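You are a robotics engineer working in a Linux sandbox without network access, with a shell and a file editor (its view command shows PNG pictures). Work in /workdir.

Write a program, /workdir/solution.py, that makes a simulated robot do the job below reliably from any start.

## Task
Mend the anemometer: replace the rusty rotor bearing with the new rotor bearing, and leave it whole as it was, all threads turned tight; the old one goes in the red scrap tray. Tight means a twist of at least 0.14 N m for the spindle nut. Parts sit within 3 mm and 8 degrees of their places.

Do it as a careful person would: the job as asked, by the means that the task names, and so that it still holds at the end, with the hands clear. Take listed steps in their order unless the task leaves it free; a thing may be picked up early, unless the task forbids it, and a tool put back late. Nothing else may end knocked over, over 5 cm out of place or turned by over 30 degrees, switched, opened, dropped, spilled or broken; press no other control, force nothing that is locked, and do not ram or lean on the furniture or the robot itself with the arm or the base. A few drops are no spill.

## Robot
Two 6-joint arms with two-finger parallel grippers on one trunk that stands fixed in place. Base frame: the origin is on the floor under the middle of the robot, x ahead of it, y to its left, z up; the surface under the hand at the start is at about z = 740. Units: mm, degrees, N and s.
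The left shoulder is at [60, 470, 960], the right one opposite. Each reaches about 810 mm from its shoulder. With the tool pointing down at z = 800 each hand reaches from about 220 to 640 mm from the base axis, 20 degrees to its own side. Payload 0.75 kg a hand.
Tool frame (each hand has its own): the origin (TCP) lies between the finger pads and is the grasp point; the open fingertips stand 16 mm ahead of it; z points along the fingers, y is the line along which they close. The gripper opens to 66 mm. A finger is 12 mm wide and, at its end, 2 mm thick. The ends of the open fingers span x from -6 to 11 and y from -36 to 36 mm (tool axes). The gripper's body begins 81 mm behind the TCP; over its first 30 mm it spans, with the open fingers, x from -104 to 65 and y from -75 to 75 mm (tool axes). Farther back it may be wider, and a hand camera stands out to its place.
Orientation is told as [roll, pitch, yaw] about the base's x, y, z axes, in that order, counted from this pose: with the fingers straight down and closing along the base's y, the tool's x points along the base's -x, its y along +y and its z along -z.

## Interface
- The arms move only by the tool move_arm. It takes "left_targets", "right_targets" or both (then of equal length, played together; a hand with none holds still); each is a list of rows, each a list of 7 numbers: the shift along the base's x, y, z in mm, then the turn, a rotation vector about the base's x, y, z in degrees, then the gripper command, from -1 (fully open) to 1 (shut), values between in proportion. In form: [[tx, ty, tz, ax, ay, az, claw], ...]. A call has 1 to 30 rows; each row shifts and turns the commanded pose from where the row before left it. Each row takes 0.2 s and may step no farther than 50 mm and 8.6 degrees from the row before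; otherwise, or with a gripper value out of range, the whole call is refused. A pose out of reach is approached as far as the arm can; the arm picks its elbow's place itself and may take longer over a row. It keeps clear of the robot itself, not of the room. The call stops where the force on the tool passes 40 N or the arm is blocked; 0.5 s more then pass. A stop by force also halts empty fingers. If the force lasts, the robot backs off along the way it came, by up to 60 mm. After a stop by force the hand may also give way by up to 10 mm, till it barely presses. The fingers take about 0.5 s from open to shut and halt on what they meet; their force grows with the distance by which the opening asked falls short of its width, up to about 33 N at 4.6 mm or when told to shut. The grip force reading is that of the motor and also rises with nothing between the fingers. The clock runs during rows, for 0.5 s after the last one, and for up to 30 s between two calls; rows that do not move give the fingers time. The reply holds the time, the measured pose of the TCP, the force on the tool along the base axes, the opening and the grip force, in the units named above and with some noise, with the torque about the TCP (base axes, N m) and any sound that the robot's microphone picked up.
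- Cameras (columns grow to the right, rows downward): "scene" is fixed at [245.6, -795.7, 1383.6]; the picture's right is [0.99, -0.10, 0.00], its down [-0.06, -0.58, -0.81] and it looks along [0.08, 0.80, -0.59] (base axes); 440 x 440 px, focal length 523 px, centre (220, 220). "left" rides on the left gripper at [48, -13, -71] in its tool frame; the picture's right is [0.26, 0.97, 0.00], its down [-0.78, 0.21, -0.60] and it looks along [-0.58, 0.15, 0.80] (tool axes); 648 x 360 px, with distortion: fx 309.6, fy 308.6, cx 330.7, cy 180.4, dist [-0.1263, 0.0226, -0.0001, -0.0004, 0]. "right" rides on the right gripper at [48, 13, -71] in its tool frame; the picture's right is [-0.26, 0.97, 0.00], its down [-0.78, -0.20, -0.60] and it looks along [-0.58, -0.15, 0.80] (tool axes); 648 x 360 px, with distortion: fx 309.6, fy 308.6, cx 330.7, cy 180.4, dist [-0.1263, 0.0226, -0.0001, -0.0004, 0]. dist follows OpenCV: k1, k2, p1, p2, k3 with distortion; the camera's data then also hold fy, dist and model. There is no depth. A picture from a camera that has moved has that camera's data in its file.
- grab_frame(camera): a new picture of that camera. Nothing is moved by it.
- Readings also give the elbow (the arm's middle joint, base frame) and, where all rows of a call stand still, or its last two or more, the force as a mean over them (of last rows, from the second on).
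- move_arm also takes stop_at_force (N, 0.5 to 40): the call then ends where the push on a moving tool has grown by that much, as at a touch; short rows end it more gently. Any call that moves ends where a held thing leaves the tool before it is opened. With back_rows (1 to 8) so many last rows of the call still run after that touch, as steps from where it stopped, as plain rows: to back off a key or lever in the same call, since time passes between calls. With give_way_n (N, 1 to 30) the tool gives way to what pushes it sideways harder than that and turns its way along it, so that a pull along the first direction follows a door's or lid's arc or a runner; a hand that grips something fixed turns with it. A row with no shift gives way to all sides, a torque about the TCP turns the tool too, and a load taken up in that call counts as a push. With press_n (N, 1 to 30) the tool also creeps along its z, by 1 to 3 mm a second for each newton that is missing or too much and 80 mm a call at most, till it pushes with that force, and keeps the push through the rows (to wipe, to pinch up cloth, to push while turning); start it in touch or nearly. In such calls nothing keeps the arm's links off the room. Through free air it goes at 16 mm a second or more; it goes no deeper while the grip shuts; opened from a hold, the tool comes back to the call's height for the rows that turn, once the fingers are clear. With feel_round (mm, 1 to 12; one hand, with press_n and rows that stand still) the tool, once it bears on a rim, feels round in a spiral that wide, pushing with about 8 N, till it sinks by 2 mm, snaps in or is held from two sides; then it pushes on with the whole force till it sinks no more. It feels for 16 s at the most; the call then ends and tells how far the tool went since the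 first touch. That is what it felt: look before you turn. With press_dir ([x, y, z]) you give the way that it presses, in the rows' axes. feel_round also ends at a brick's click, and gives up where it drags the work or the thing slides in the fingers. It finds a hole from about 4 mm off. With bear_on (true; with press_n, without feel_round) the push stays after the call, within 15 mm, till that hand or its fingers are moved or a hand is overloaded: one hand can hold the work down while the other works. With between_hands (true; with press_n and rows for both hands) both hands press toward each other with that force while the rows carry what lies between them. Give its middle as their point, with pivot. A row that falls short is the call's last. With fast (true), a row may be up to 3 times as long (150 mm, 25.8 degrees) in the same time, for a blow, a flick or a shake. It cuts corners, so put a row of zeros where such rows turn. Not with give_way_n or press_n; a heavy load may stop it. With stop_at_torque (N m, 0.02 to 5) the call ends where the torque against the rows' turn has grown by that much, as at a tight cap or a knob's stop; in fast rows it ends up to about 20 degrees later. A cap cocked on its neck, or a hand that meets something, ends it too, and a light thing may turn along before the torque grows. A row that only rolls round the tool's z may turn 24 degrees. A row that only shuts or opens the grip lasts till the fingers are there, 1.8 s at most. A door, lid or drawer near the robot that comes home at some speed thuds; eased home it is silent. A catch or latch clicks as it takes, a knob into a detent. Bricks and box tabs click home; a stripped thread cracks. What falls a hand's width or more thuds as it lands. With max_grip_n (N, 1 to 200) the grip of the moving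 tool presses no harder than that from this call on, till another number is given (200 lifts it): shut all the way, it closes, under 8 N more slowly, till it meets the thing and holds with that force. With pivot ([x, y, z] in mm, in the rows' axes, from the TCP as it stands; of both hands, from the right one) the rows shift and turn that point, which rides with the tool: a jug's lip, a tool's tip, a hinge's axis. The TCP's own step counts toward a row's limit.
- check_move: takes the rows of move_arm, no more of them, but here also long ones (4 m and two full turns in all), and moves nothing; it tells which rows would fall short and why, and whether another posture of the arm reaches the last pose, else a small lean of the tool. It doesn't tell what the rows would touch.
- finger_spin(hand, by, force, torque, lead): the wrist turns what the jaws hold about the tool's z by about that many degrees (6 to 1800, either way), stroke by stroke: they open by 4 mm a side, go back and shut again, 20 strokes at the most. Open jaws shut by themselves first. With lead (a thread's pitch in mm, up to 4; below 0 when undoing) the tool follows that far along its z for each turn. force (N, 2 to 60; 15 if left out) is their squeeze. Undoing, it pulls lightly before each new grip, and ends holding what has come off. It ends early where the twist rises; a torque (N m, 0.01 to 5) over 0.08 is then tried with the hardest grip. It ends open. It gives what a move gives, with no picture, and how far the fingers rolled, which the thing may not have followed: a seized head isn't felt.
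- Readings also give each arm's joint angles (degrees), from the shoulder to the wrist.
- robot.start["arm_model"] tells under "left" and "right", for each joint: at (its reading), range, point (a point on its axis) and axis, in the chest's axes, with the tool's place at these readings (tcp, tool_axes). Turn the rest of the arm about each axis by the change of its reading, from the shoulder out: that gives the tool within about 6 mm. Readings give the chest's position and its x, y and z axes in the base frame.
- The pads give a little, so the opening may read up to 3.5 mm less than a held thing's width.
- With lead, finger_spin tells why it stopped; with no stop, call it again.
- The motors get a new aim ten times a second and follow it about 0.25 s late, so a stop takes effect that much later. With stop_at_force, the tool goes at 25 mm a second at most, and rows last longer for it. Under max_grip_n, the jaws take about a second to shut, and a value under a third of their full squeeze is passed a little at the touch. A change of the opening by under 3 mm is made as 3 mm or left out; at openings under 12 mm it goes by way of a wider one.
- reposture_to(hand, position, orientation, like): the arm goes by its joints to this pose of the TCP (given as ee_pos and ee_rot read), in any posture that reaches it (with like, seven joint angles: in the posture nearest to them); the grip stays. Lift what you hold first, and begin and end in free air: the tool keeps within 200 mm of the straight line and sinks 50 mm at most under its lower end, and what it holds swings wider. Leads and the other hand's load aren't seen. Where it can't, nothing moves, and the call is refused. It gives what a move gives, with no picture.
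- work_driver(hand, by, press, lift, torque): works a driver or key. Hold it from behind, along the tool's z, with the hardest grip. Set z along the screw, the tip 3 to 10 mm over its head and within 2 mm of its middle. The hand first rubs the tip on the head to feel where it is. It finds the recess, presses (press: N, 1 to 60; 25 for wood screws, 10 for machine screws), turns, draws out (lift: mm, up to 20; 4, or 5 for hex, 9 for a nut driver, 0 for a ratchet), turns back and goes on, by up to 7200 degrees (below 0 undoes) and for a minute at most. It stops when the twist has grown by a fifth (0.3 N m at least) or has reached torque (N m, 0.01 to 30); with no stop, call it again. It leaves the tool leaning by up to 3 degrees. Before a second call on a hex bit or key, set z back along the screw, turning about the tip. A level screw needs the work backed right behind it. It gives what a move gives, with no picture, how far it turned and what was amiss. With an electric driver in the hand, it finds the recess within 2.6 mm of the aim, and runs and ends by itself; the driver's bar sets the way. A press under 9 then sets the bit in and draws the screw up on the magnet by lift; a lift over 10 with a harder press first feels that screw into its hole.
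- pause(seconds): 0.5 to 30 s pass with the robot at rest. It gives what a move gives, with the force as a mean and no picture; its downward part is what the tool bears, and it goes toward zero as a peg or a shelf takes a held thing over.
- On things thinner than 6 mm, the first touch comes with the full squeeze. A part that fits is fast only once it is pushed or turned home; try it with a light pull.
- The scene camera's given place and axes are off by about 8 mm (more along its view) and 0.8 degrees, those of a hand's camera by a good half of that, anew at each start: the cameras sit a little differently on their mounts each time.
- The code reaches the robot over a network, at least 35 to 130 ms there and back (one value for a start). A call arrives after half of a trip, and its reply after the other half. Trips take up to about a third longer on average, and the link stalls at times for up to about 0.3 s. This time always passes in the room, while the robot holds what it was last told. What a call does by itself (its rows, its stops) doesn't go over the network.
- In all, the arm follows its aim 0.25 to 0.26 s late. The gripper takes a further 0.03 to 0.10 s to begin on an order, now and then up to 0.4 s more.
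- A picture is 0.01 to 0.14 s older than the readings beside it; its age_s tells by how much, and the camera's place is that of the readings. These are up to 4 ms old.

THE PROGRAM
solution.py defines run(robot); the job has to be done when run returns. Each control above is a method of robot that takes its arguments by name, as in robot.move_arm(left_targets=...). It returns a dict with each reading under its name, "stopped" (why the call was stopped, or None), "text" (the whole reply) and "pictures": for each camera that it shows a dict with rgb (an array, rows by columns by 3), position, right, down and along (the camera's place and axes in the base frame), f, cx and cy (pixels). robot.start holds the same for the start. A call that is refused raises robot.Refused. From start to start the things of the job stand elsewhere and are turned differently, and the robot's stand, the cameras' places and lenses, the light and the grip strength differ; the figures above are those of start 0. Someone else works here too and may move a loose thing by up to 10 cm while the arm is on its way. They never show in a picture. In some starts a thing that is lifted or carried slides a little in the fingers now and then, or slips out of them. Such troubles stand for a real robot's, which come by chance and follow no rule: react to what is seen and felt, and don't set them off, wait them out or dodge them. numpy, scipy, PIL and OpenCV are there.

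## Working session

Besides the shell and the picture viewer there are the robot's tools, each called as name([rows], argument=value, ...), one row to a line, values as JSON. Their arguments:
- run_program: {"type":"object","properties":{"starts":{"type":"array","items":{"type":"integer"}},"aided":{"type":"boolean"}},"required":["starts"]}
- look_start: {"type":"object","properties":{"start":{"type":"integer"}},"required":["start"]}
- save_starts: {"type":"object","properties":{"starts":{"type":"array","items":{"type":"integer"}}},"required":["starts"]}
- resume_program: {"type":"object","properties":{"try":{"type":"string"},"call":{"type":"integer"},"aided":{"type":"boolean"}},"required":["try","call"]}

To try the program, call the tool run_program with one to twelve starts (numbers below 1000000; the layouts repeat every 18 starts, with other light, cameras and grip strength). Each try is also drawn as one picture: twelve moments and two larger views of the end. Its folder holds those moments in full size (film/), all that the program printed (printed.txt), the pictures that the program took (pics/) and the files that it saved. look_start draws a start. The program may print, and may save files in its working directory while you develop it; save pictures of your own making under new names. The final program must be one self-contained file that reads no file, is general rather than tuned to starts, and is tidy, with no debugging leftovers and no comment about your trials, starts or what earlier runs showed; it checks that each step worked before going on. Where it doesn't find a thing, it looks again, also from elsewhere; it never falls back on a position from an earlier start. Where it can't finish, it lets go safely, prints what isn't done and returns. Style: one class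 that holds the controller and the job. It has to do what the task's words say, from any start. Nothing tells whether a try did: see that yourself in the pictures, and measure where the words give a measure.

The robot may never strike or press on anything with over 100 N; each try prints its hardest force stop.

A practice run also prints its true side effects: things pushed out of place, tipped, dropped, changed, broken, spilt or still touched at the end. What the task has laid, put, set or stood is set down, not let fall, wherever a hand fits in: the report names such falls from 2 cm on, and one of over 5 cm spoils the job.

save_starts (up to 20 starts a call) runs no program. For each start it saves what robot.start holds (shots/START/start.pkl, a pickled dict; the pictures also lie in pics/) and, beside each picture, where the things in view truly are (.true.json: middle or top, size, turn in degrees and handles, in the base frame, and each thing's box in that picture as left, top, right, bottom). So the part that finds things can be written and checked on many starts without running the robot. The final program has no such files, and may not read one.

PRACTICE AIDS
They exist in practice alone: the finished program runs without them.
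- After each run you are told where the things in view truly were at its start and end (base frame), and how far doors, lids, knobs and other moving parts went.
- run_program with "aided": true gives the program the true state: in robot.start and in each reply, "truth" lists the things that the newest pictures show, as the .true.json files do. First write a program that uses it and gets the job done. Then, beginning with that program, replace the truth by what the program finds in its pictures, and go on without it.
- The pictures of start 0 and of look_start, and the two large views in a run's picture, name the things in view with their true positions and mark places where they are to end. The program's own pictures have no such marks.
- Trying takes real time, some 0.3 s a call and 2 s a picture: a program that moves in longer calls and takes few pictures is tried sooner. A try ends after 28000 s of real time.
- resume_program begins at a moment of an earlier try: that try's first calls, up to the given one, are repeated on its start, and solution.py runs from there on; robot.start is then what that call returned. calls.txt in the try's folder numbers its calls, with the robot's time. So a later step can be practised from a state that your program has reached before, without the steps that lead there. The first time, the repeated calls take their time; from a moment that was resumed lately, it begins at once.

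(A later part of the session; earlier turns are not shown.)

View /tmp/m.png

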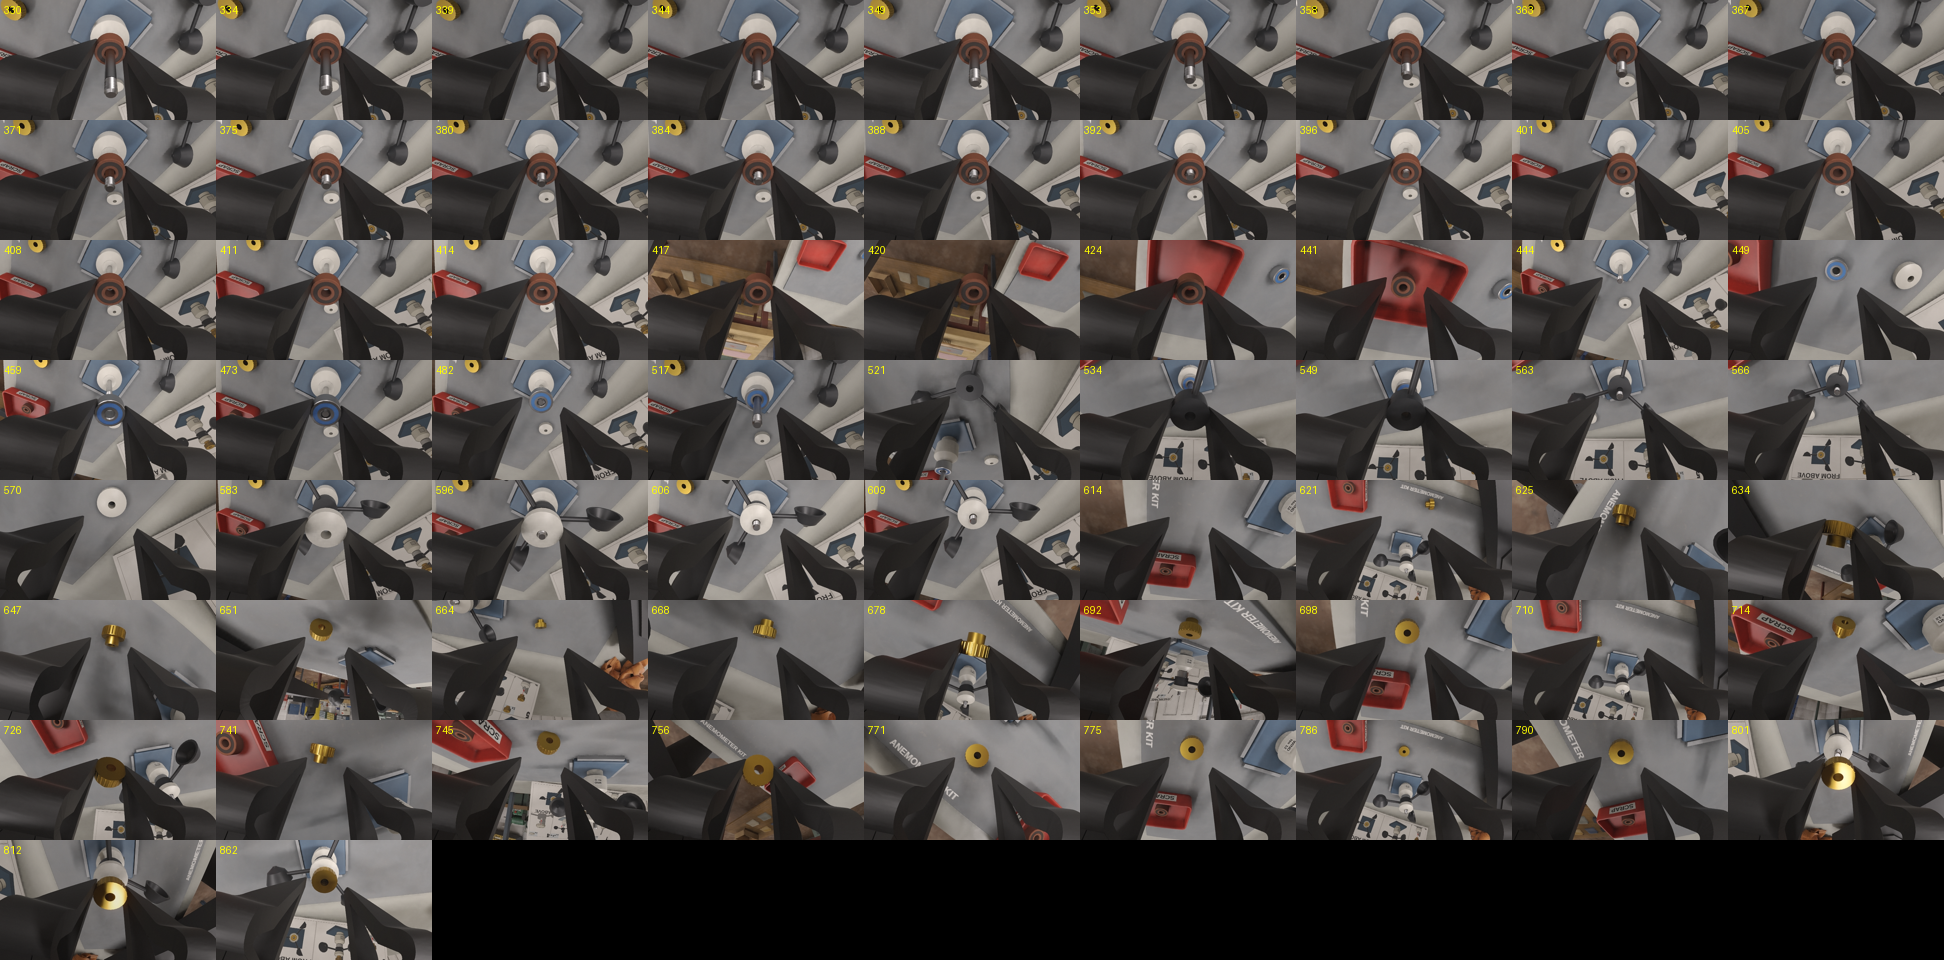

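```bash
cd /workdir; cmp solution.py dev/clean_056.txt && echo same; ls runs | tail -15; ls runs/056_start136 | head; cat runs/056_start136/printed.txt | tail -20; ls runs/056_start136/pics | wc -l; cat dev/mont.py
```

```text
same
054_start134
054_start135
055_start129
056_start136
056_start137
056_start138
056_start139
056_start140
056_start141
056_start142
056_start143
056_start144
056_start145
056_start146
056_start147
calls.txt
film
film.png
pics
printed.txt
solution.py
The anemometer has its new bearing, the nut is tight and the rusty bearing is in the tray.
158
import sys,glob
from PIL import Image, ImageDraw
run,lo,hi,cols,W=sys.argv[1],int(sys.argv[2]),int(sys.argv[3]),int(sys.argv[4]),int(sys.argv[5])
fs=[f for f in sorted(glob.glob(f'/workdir/runs/{run}/pics/*.png')) if 'scene' not in f and lo<=int(f.split('/')[-1].split('_')[0])<=hi]
H=W*360//648; im=Image.new('RGB',(W*cols,H*((len(fs)+cols-1)//cols)))
for k,f in enumerate(fs):
    a=Image.open(f).convert('RGB').resize((W,H)); ImageDraw.Draw(a).text((4,4),f.split('/')[-1].split('_')[0],fill=(255,255,0)); im.paste(a,(W*(k%cols),H*(k//cols)))
im.save('/tmp/m.png'); print(len(fs))
```

```bash
cd /workdir; ls runs/056_start136/pics | grep png | tr '\n' ' '; echo; ls runs/056_start136/film; python3 dev/mont.py 056_start136 300 560 6 300
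```

```text
000_left.png 000_right.png 000_scene.png 004_scene.png 009_right.png 013_right.png 016_right.png 020_right.png 023_right.png 027_right.png 030_right.png 034_right.png 049_right.png 052_right.png 057_right.png 127_right.png 129_right.png 133_right.png 138_right.png 153_right.png 158_right.png 163_right.png 168_right.png 179_right.png 184_right.png 187_right.png 201_right.png 206_right.png 211_right.png 218_right.png 228_right.png 231_right.png 236_right.png 242_right.png 245_right.png 258_right.png 262_right.png 267_right.png 272_right.png 277_right.png 281_right.png 286_right.png 290_right.png 295_right.png 300_right.png 304_right.png 308_right.png 314_right.png 318_right.png 322_right.png 327_right.png 331_right.png 334_right.png 337_right.png 340_right.png 343_right.png 346_right.png 350_right.png 371_right.png 375_right.png 379_right.png 389_right.png 400_right.png 406_right.png 442_right.png 447_right.png 460_right.png 473_right.png 493_right.png 496_right.png 501_right.png 511_right.png 521_right.png 538_right.png 541_right.png 545_right.png 556_right.png 570_right.png 632_right.png 
00_0s.png
01_33s.png
02_57s.png
03_100s.png
04_146s.png
05_208s.png
06_257s.png
07_359s.png
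08_500s.png
09_649s.png
10_727s.png
11_829s.png
33
```

View /tmp/m.png

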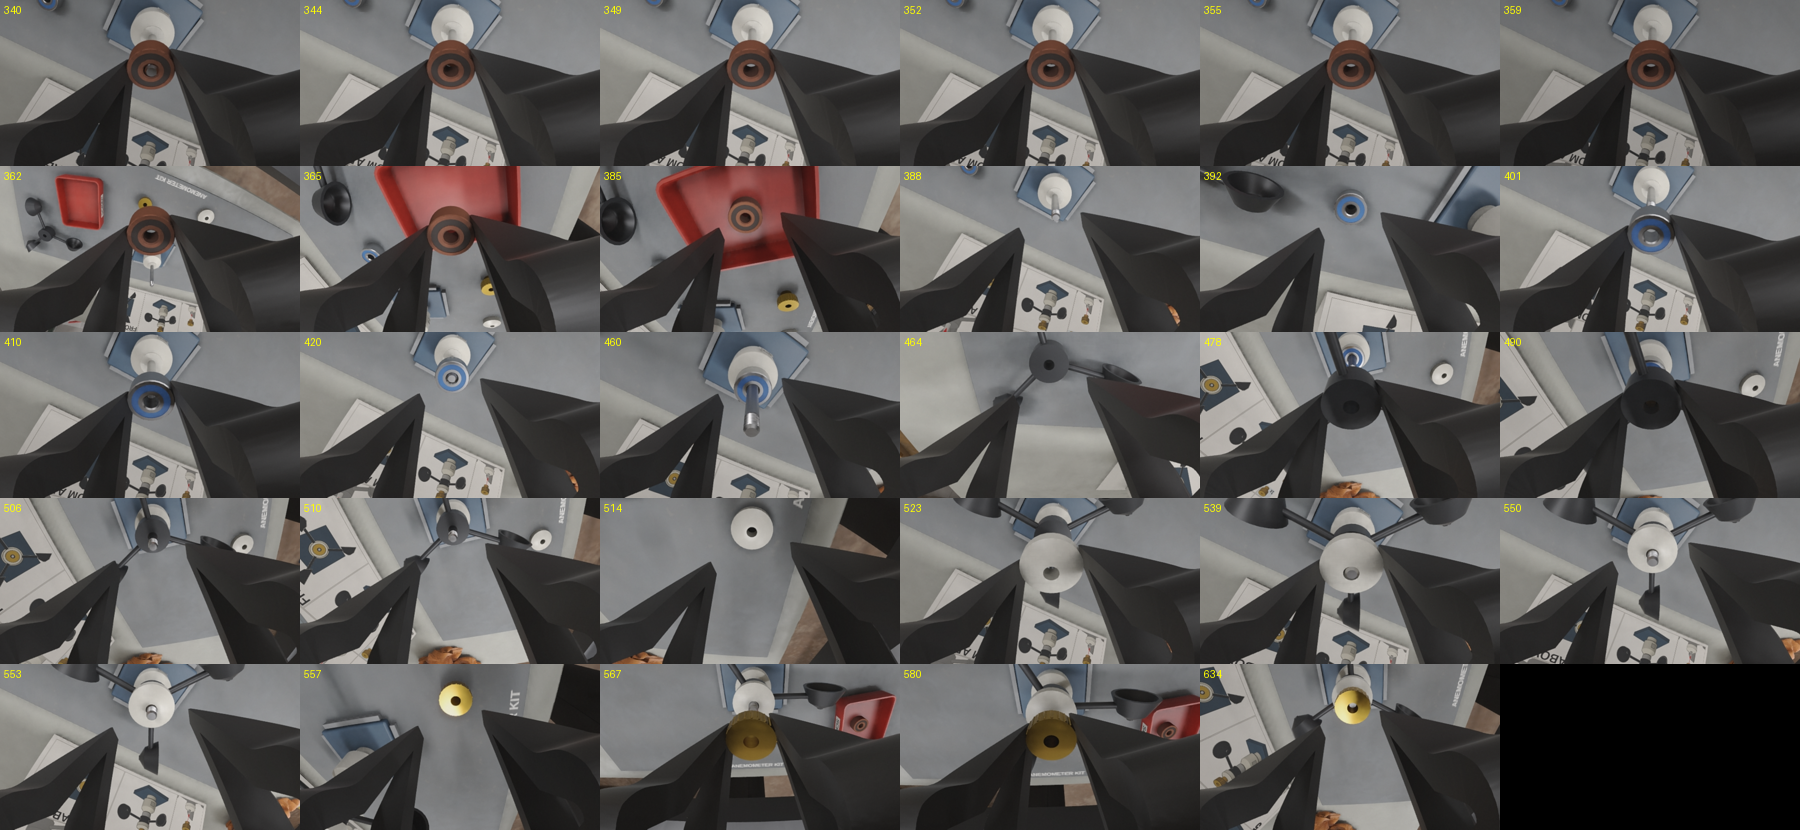

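View /workdir/runs/056_start136/film.png

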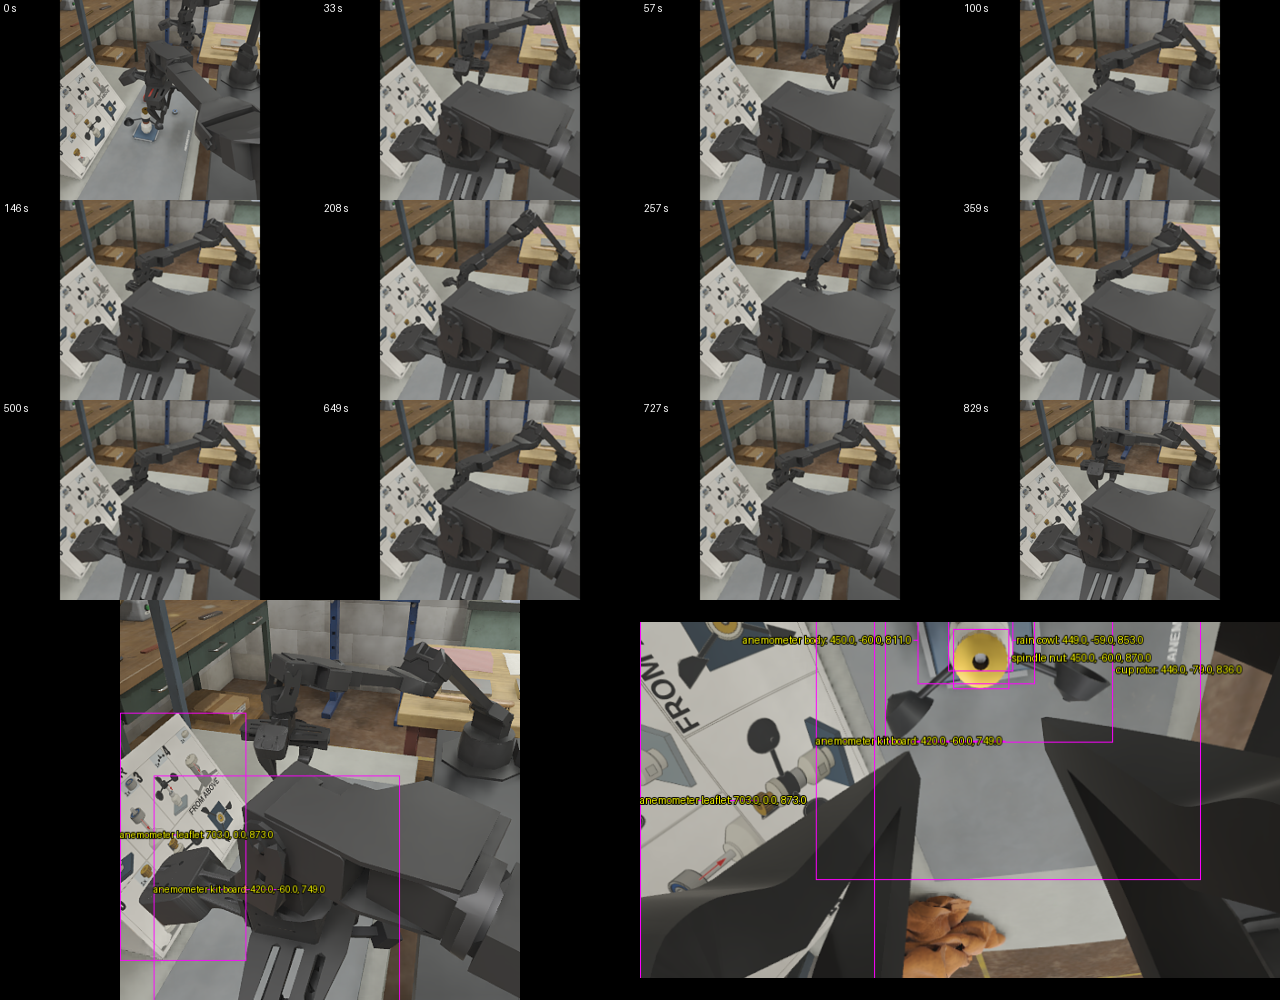

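```bash
cd /workdir; cmp solution.py dev/clean_056.txt && echo same; python3 dev/mont.py 056_start138 340 700 6 300; cp /tmp/m.png /tmp/m138.png; python3 dev/mont.py 056_start145 340 700 6 300; cp /tmp/m.png /tmp/m145.png
```

```text
same
29
34
```

View /tmp/m138.png

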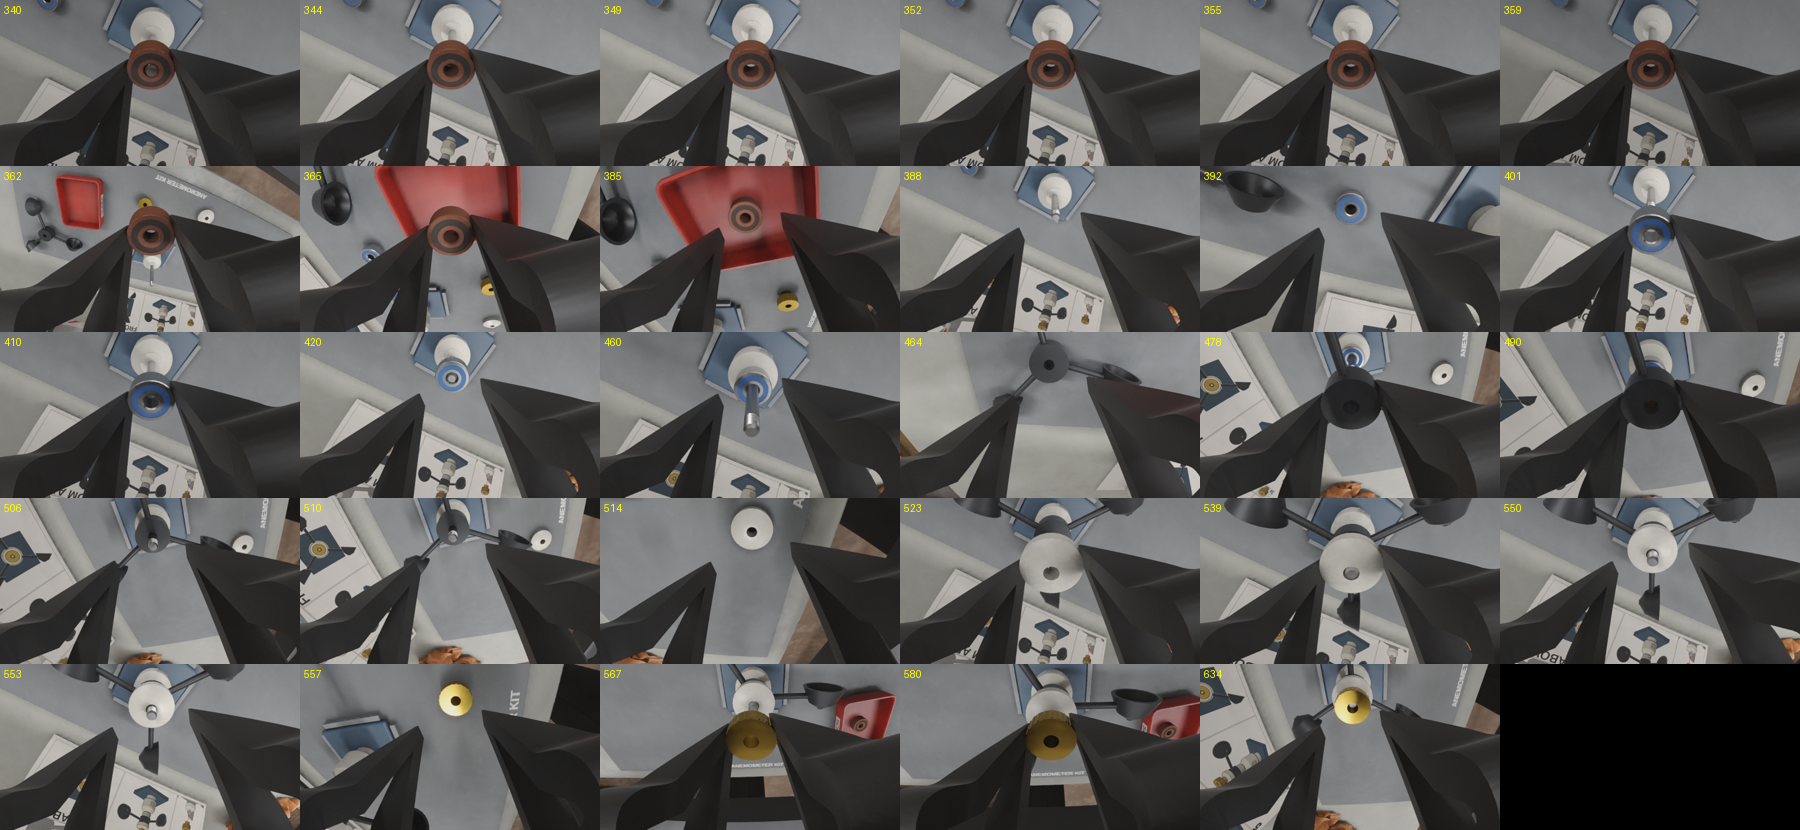

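View /tmp/m145.png

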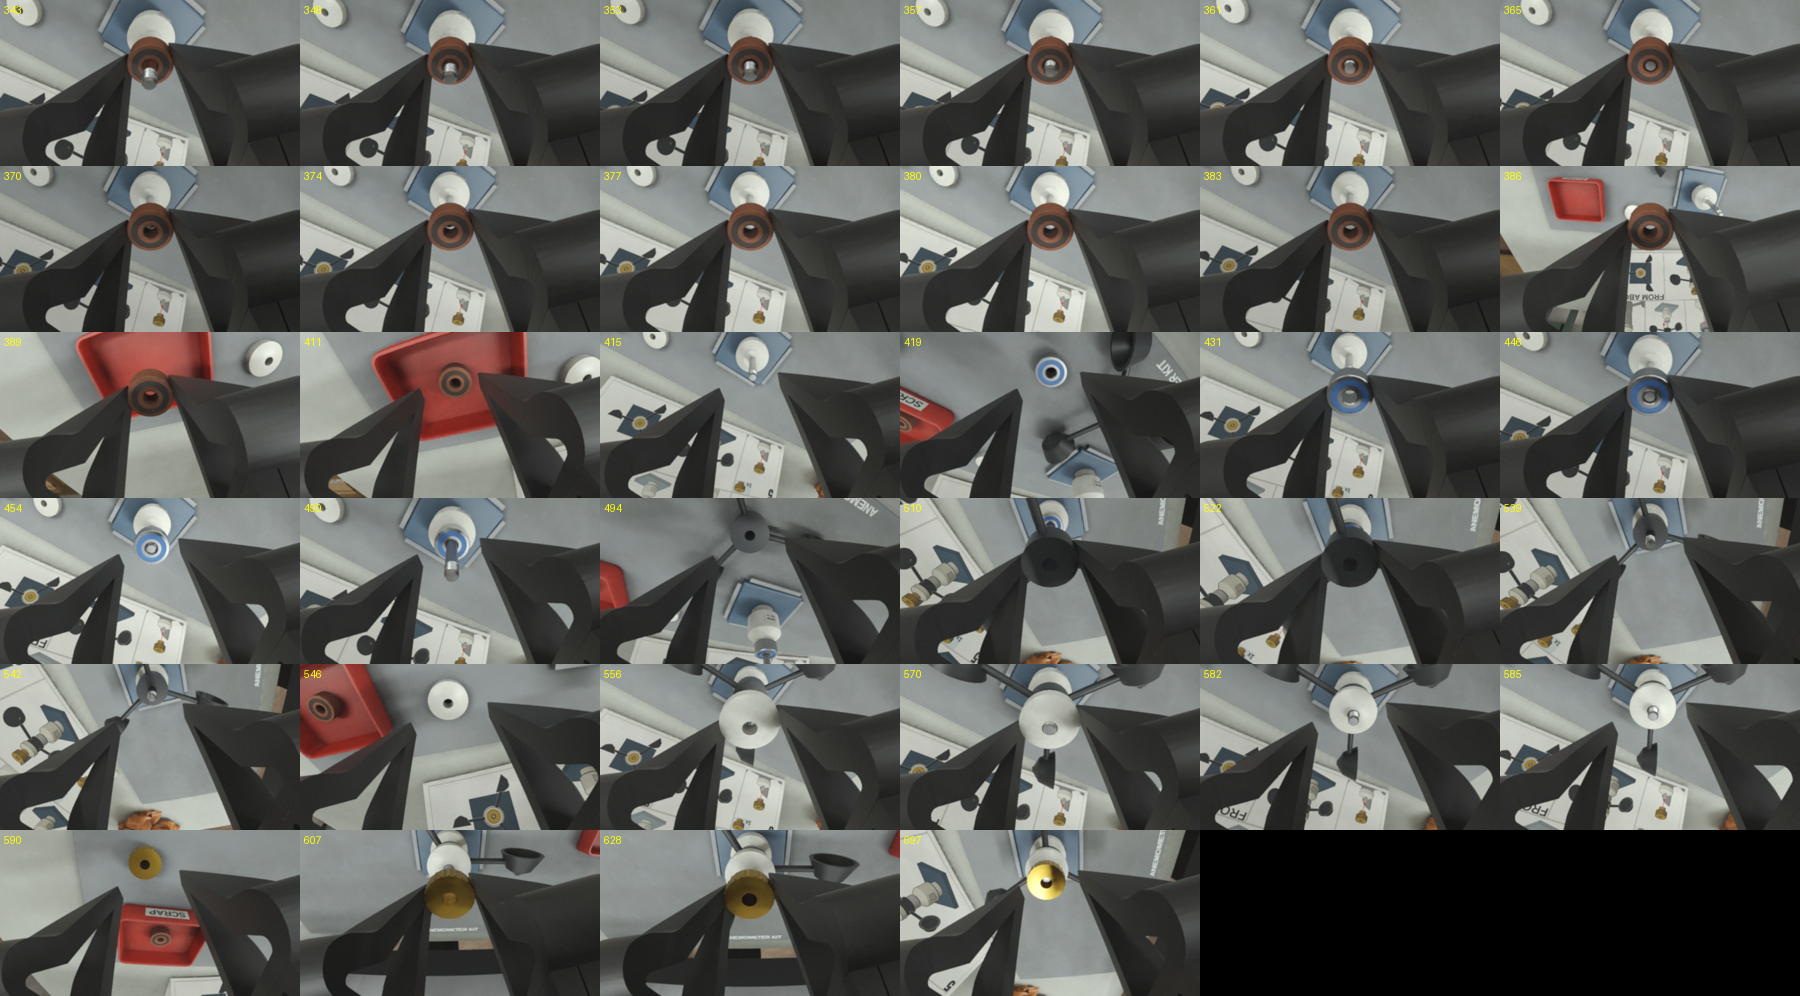

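```bash
cd /workdir; cmp solution.py dev/clean_056.txt && echo same; grep -nE "open\(|pickle|truth|imwrite|\.save|start [0-9]|trial|DEBUG|debug" solution.py | head; grep -nE "^(class|def) " solution.py | head -80; wc -l solution.py
```

```text
same
27:def frame(rotation=None, place=None):
36:def inverse(pose):
40:def apply(pose, points):
44:def turn(vector):
48:def spin(degrees):
52:def twist(step):
57:def offset(goal, pose):
62:def shifted(pose, shift):
66:def backed(tool, distance):
70:def squared_up(matrix):
75:def unit(vectors):
80:def beyond(vector, slack):
85:def bearing_of(vector):
89:def wrap(degrees, period=360):
93:def yaw_of(pose):
97:def tilt_of(pose):
101:def upright(pose):
105:def tool_pose(place, yaw, lean=0.0):
110:def upright_lean(grasp):
115:def beliefs(shift, rotation):
128:def arm_chain(start, hand):
140:def forward(chain, joints):
151:def solve_joints(chain, goal, joints):
182:def ring(low, high, radius, stuff, top_radius=None, rims=(True, True)):
186:def face(height, *discs, side=1):
192:def slab(low, high, stuff):
196:def rotor_shape():
208:def rails_shape():
213:def column_shape():
219:def bearing_shape(metal, seal):
224:def cowl_shape():
229:def nut_shape():
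277:def moved(solids, pose):
281:def first_hit(solid, eye, rays):
308:def segment(a, b, step):
313:def cross_axes(axis):
318:def contours(solid, eye, step):
343:def outline_of(solids, step=5):
353:def lowest(shape, pose):
357:def middle_of(name, pose):
361:def resting_poses(name, tilt, places, yaws=None):
372:def settled_poses(name, pose, level):
379:def visible_edges(solids, eye, step, ground):
400:def finger_lines(opening, side, length):
408:def finger_edges(opening):
422:def hand_clearance(tool, opening, points):
434:def grip_pose(name, pose, yaw, lean=0.0):
443:def grasp_of(name, tool, pose):
454:def ways_down(name, grasp):
469:def topples(name, pose):
473:def landing(name, pose):
482:def setting_pose(name, grasp, place, yaw, lean):
495:def make_view(picture):
511:def project(view, points):
521:def pixels_of(view, points):
526:def rays_of(view, pixels):
535:def at_height(view, pixels, height):
540:def sample(image, pixels):
546:def in_sight(view, pixels):
553:def hide(view, points, margin=3):
560:def without(view, *things):
571:def lay_out(view, edges, pose):
580:def edge_strength(slopes, contrast):
587:def nearest_edges(view, pixels, along, normals, contrast, reach):
601:def is_large(shape):
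605:def edges_for(view, shape, pose, step):
612:def fit(view, shape, pose, prior, reaches=(6, 4, 3, 2, 2), expected=None):
644:def surface_points(view, shape, pose, count):
654:def looks_like(stuff, colours):
666:def has_tint(shape, colours):
672:def may_show(shape, stuff, colours):
679:def stands_out(shape, colours):
687:def colour_shares(view, shape, pose, slides):
699:def likely_poses(view, shape, poses, radius, step, count=3):
730:def fit_fingers(view):
740:def colours_agree(view, shape, pose):
754:def search(view, shape, poses, radius, step, prior, count=5, reaches=(6, 4, 3, 2, 2)):
781:class Mender:
2004:def run(robot):
2005 solution.py
```

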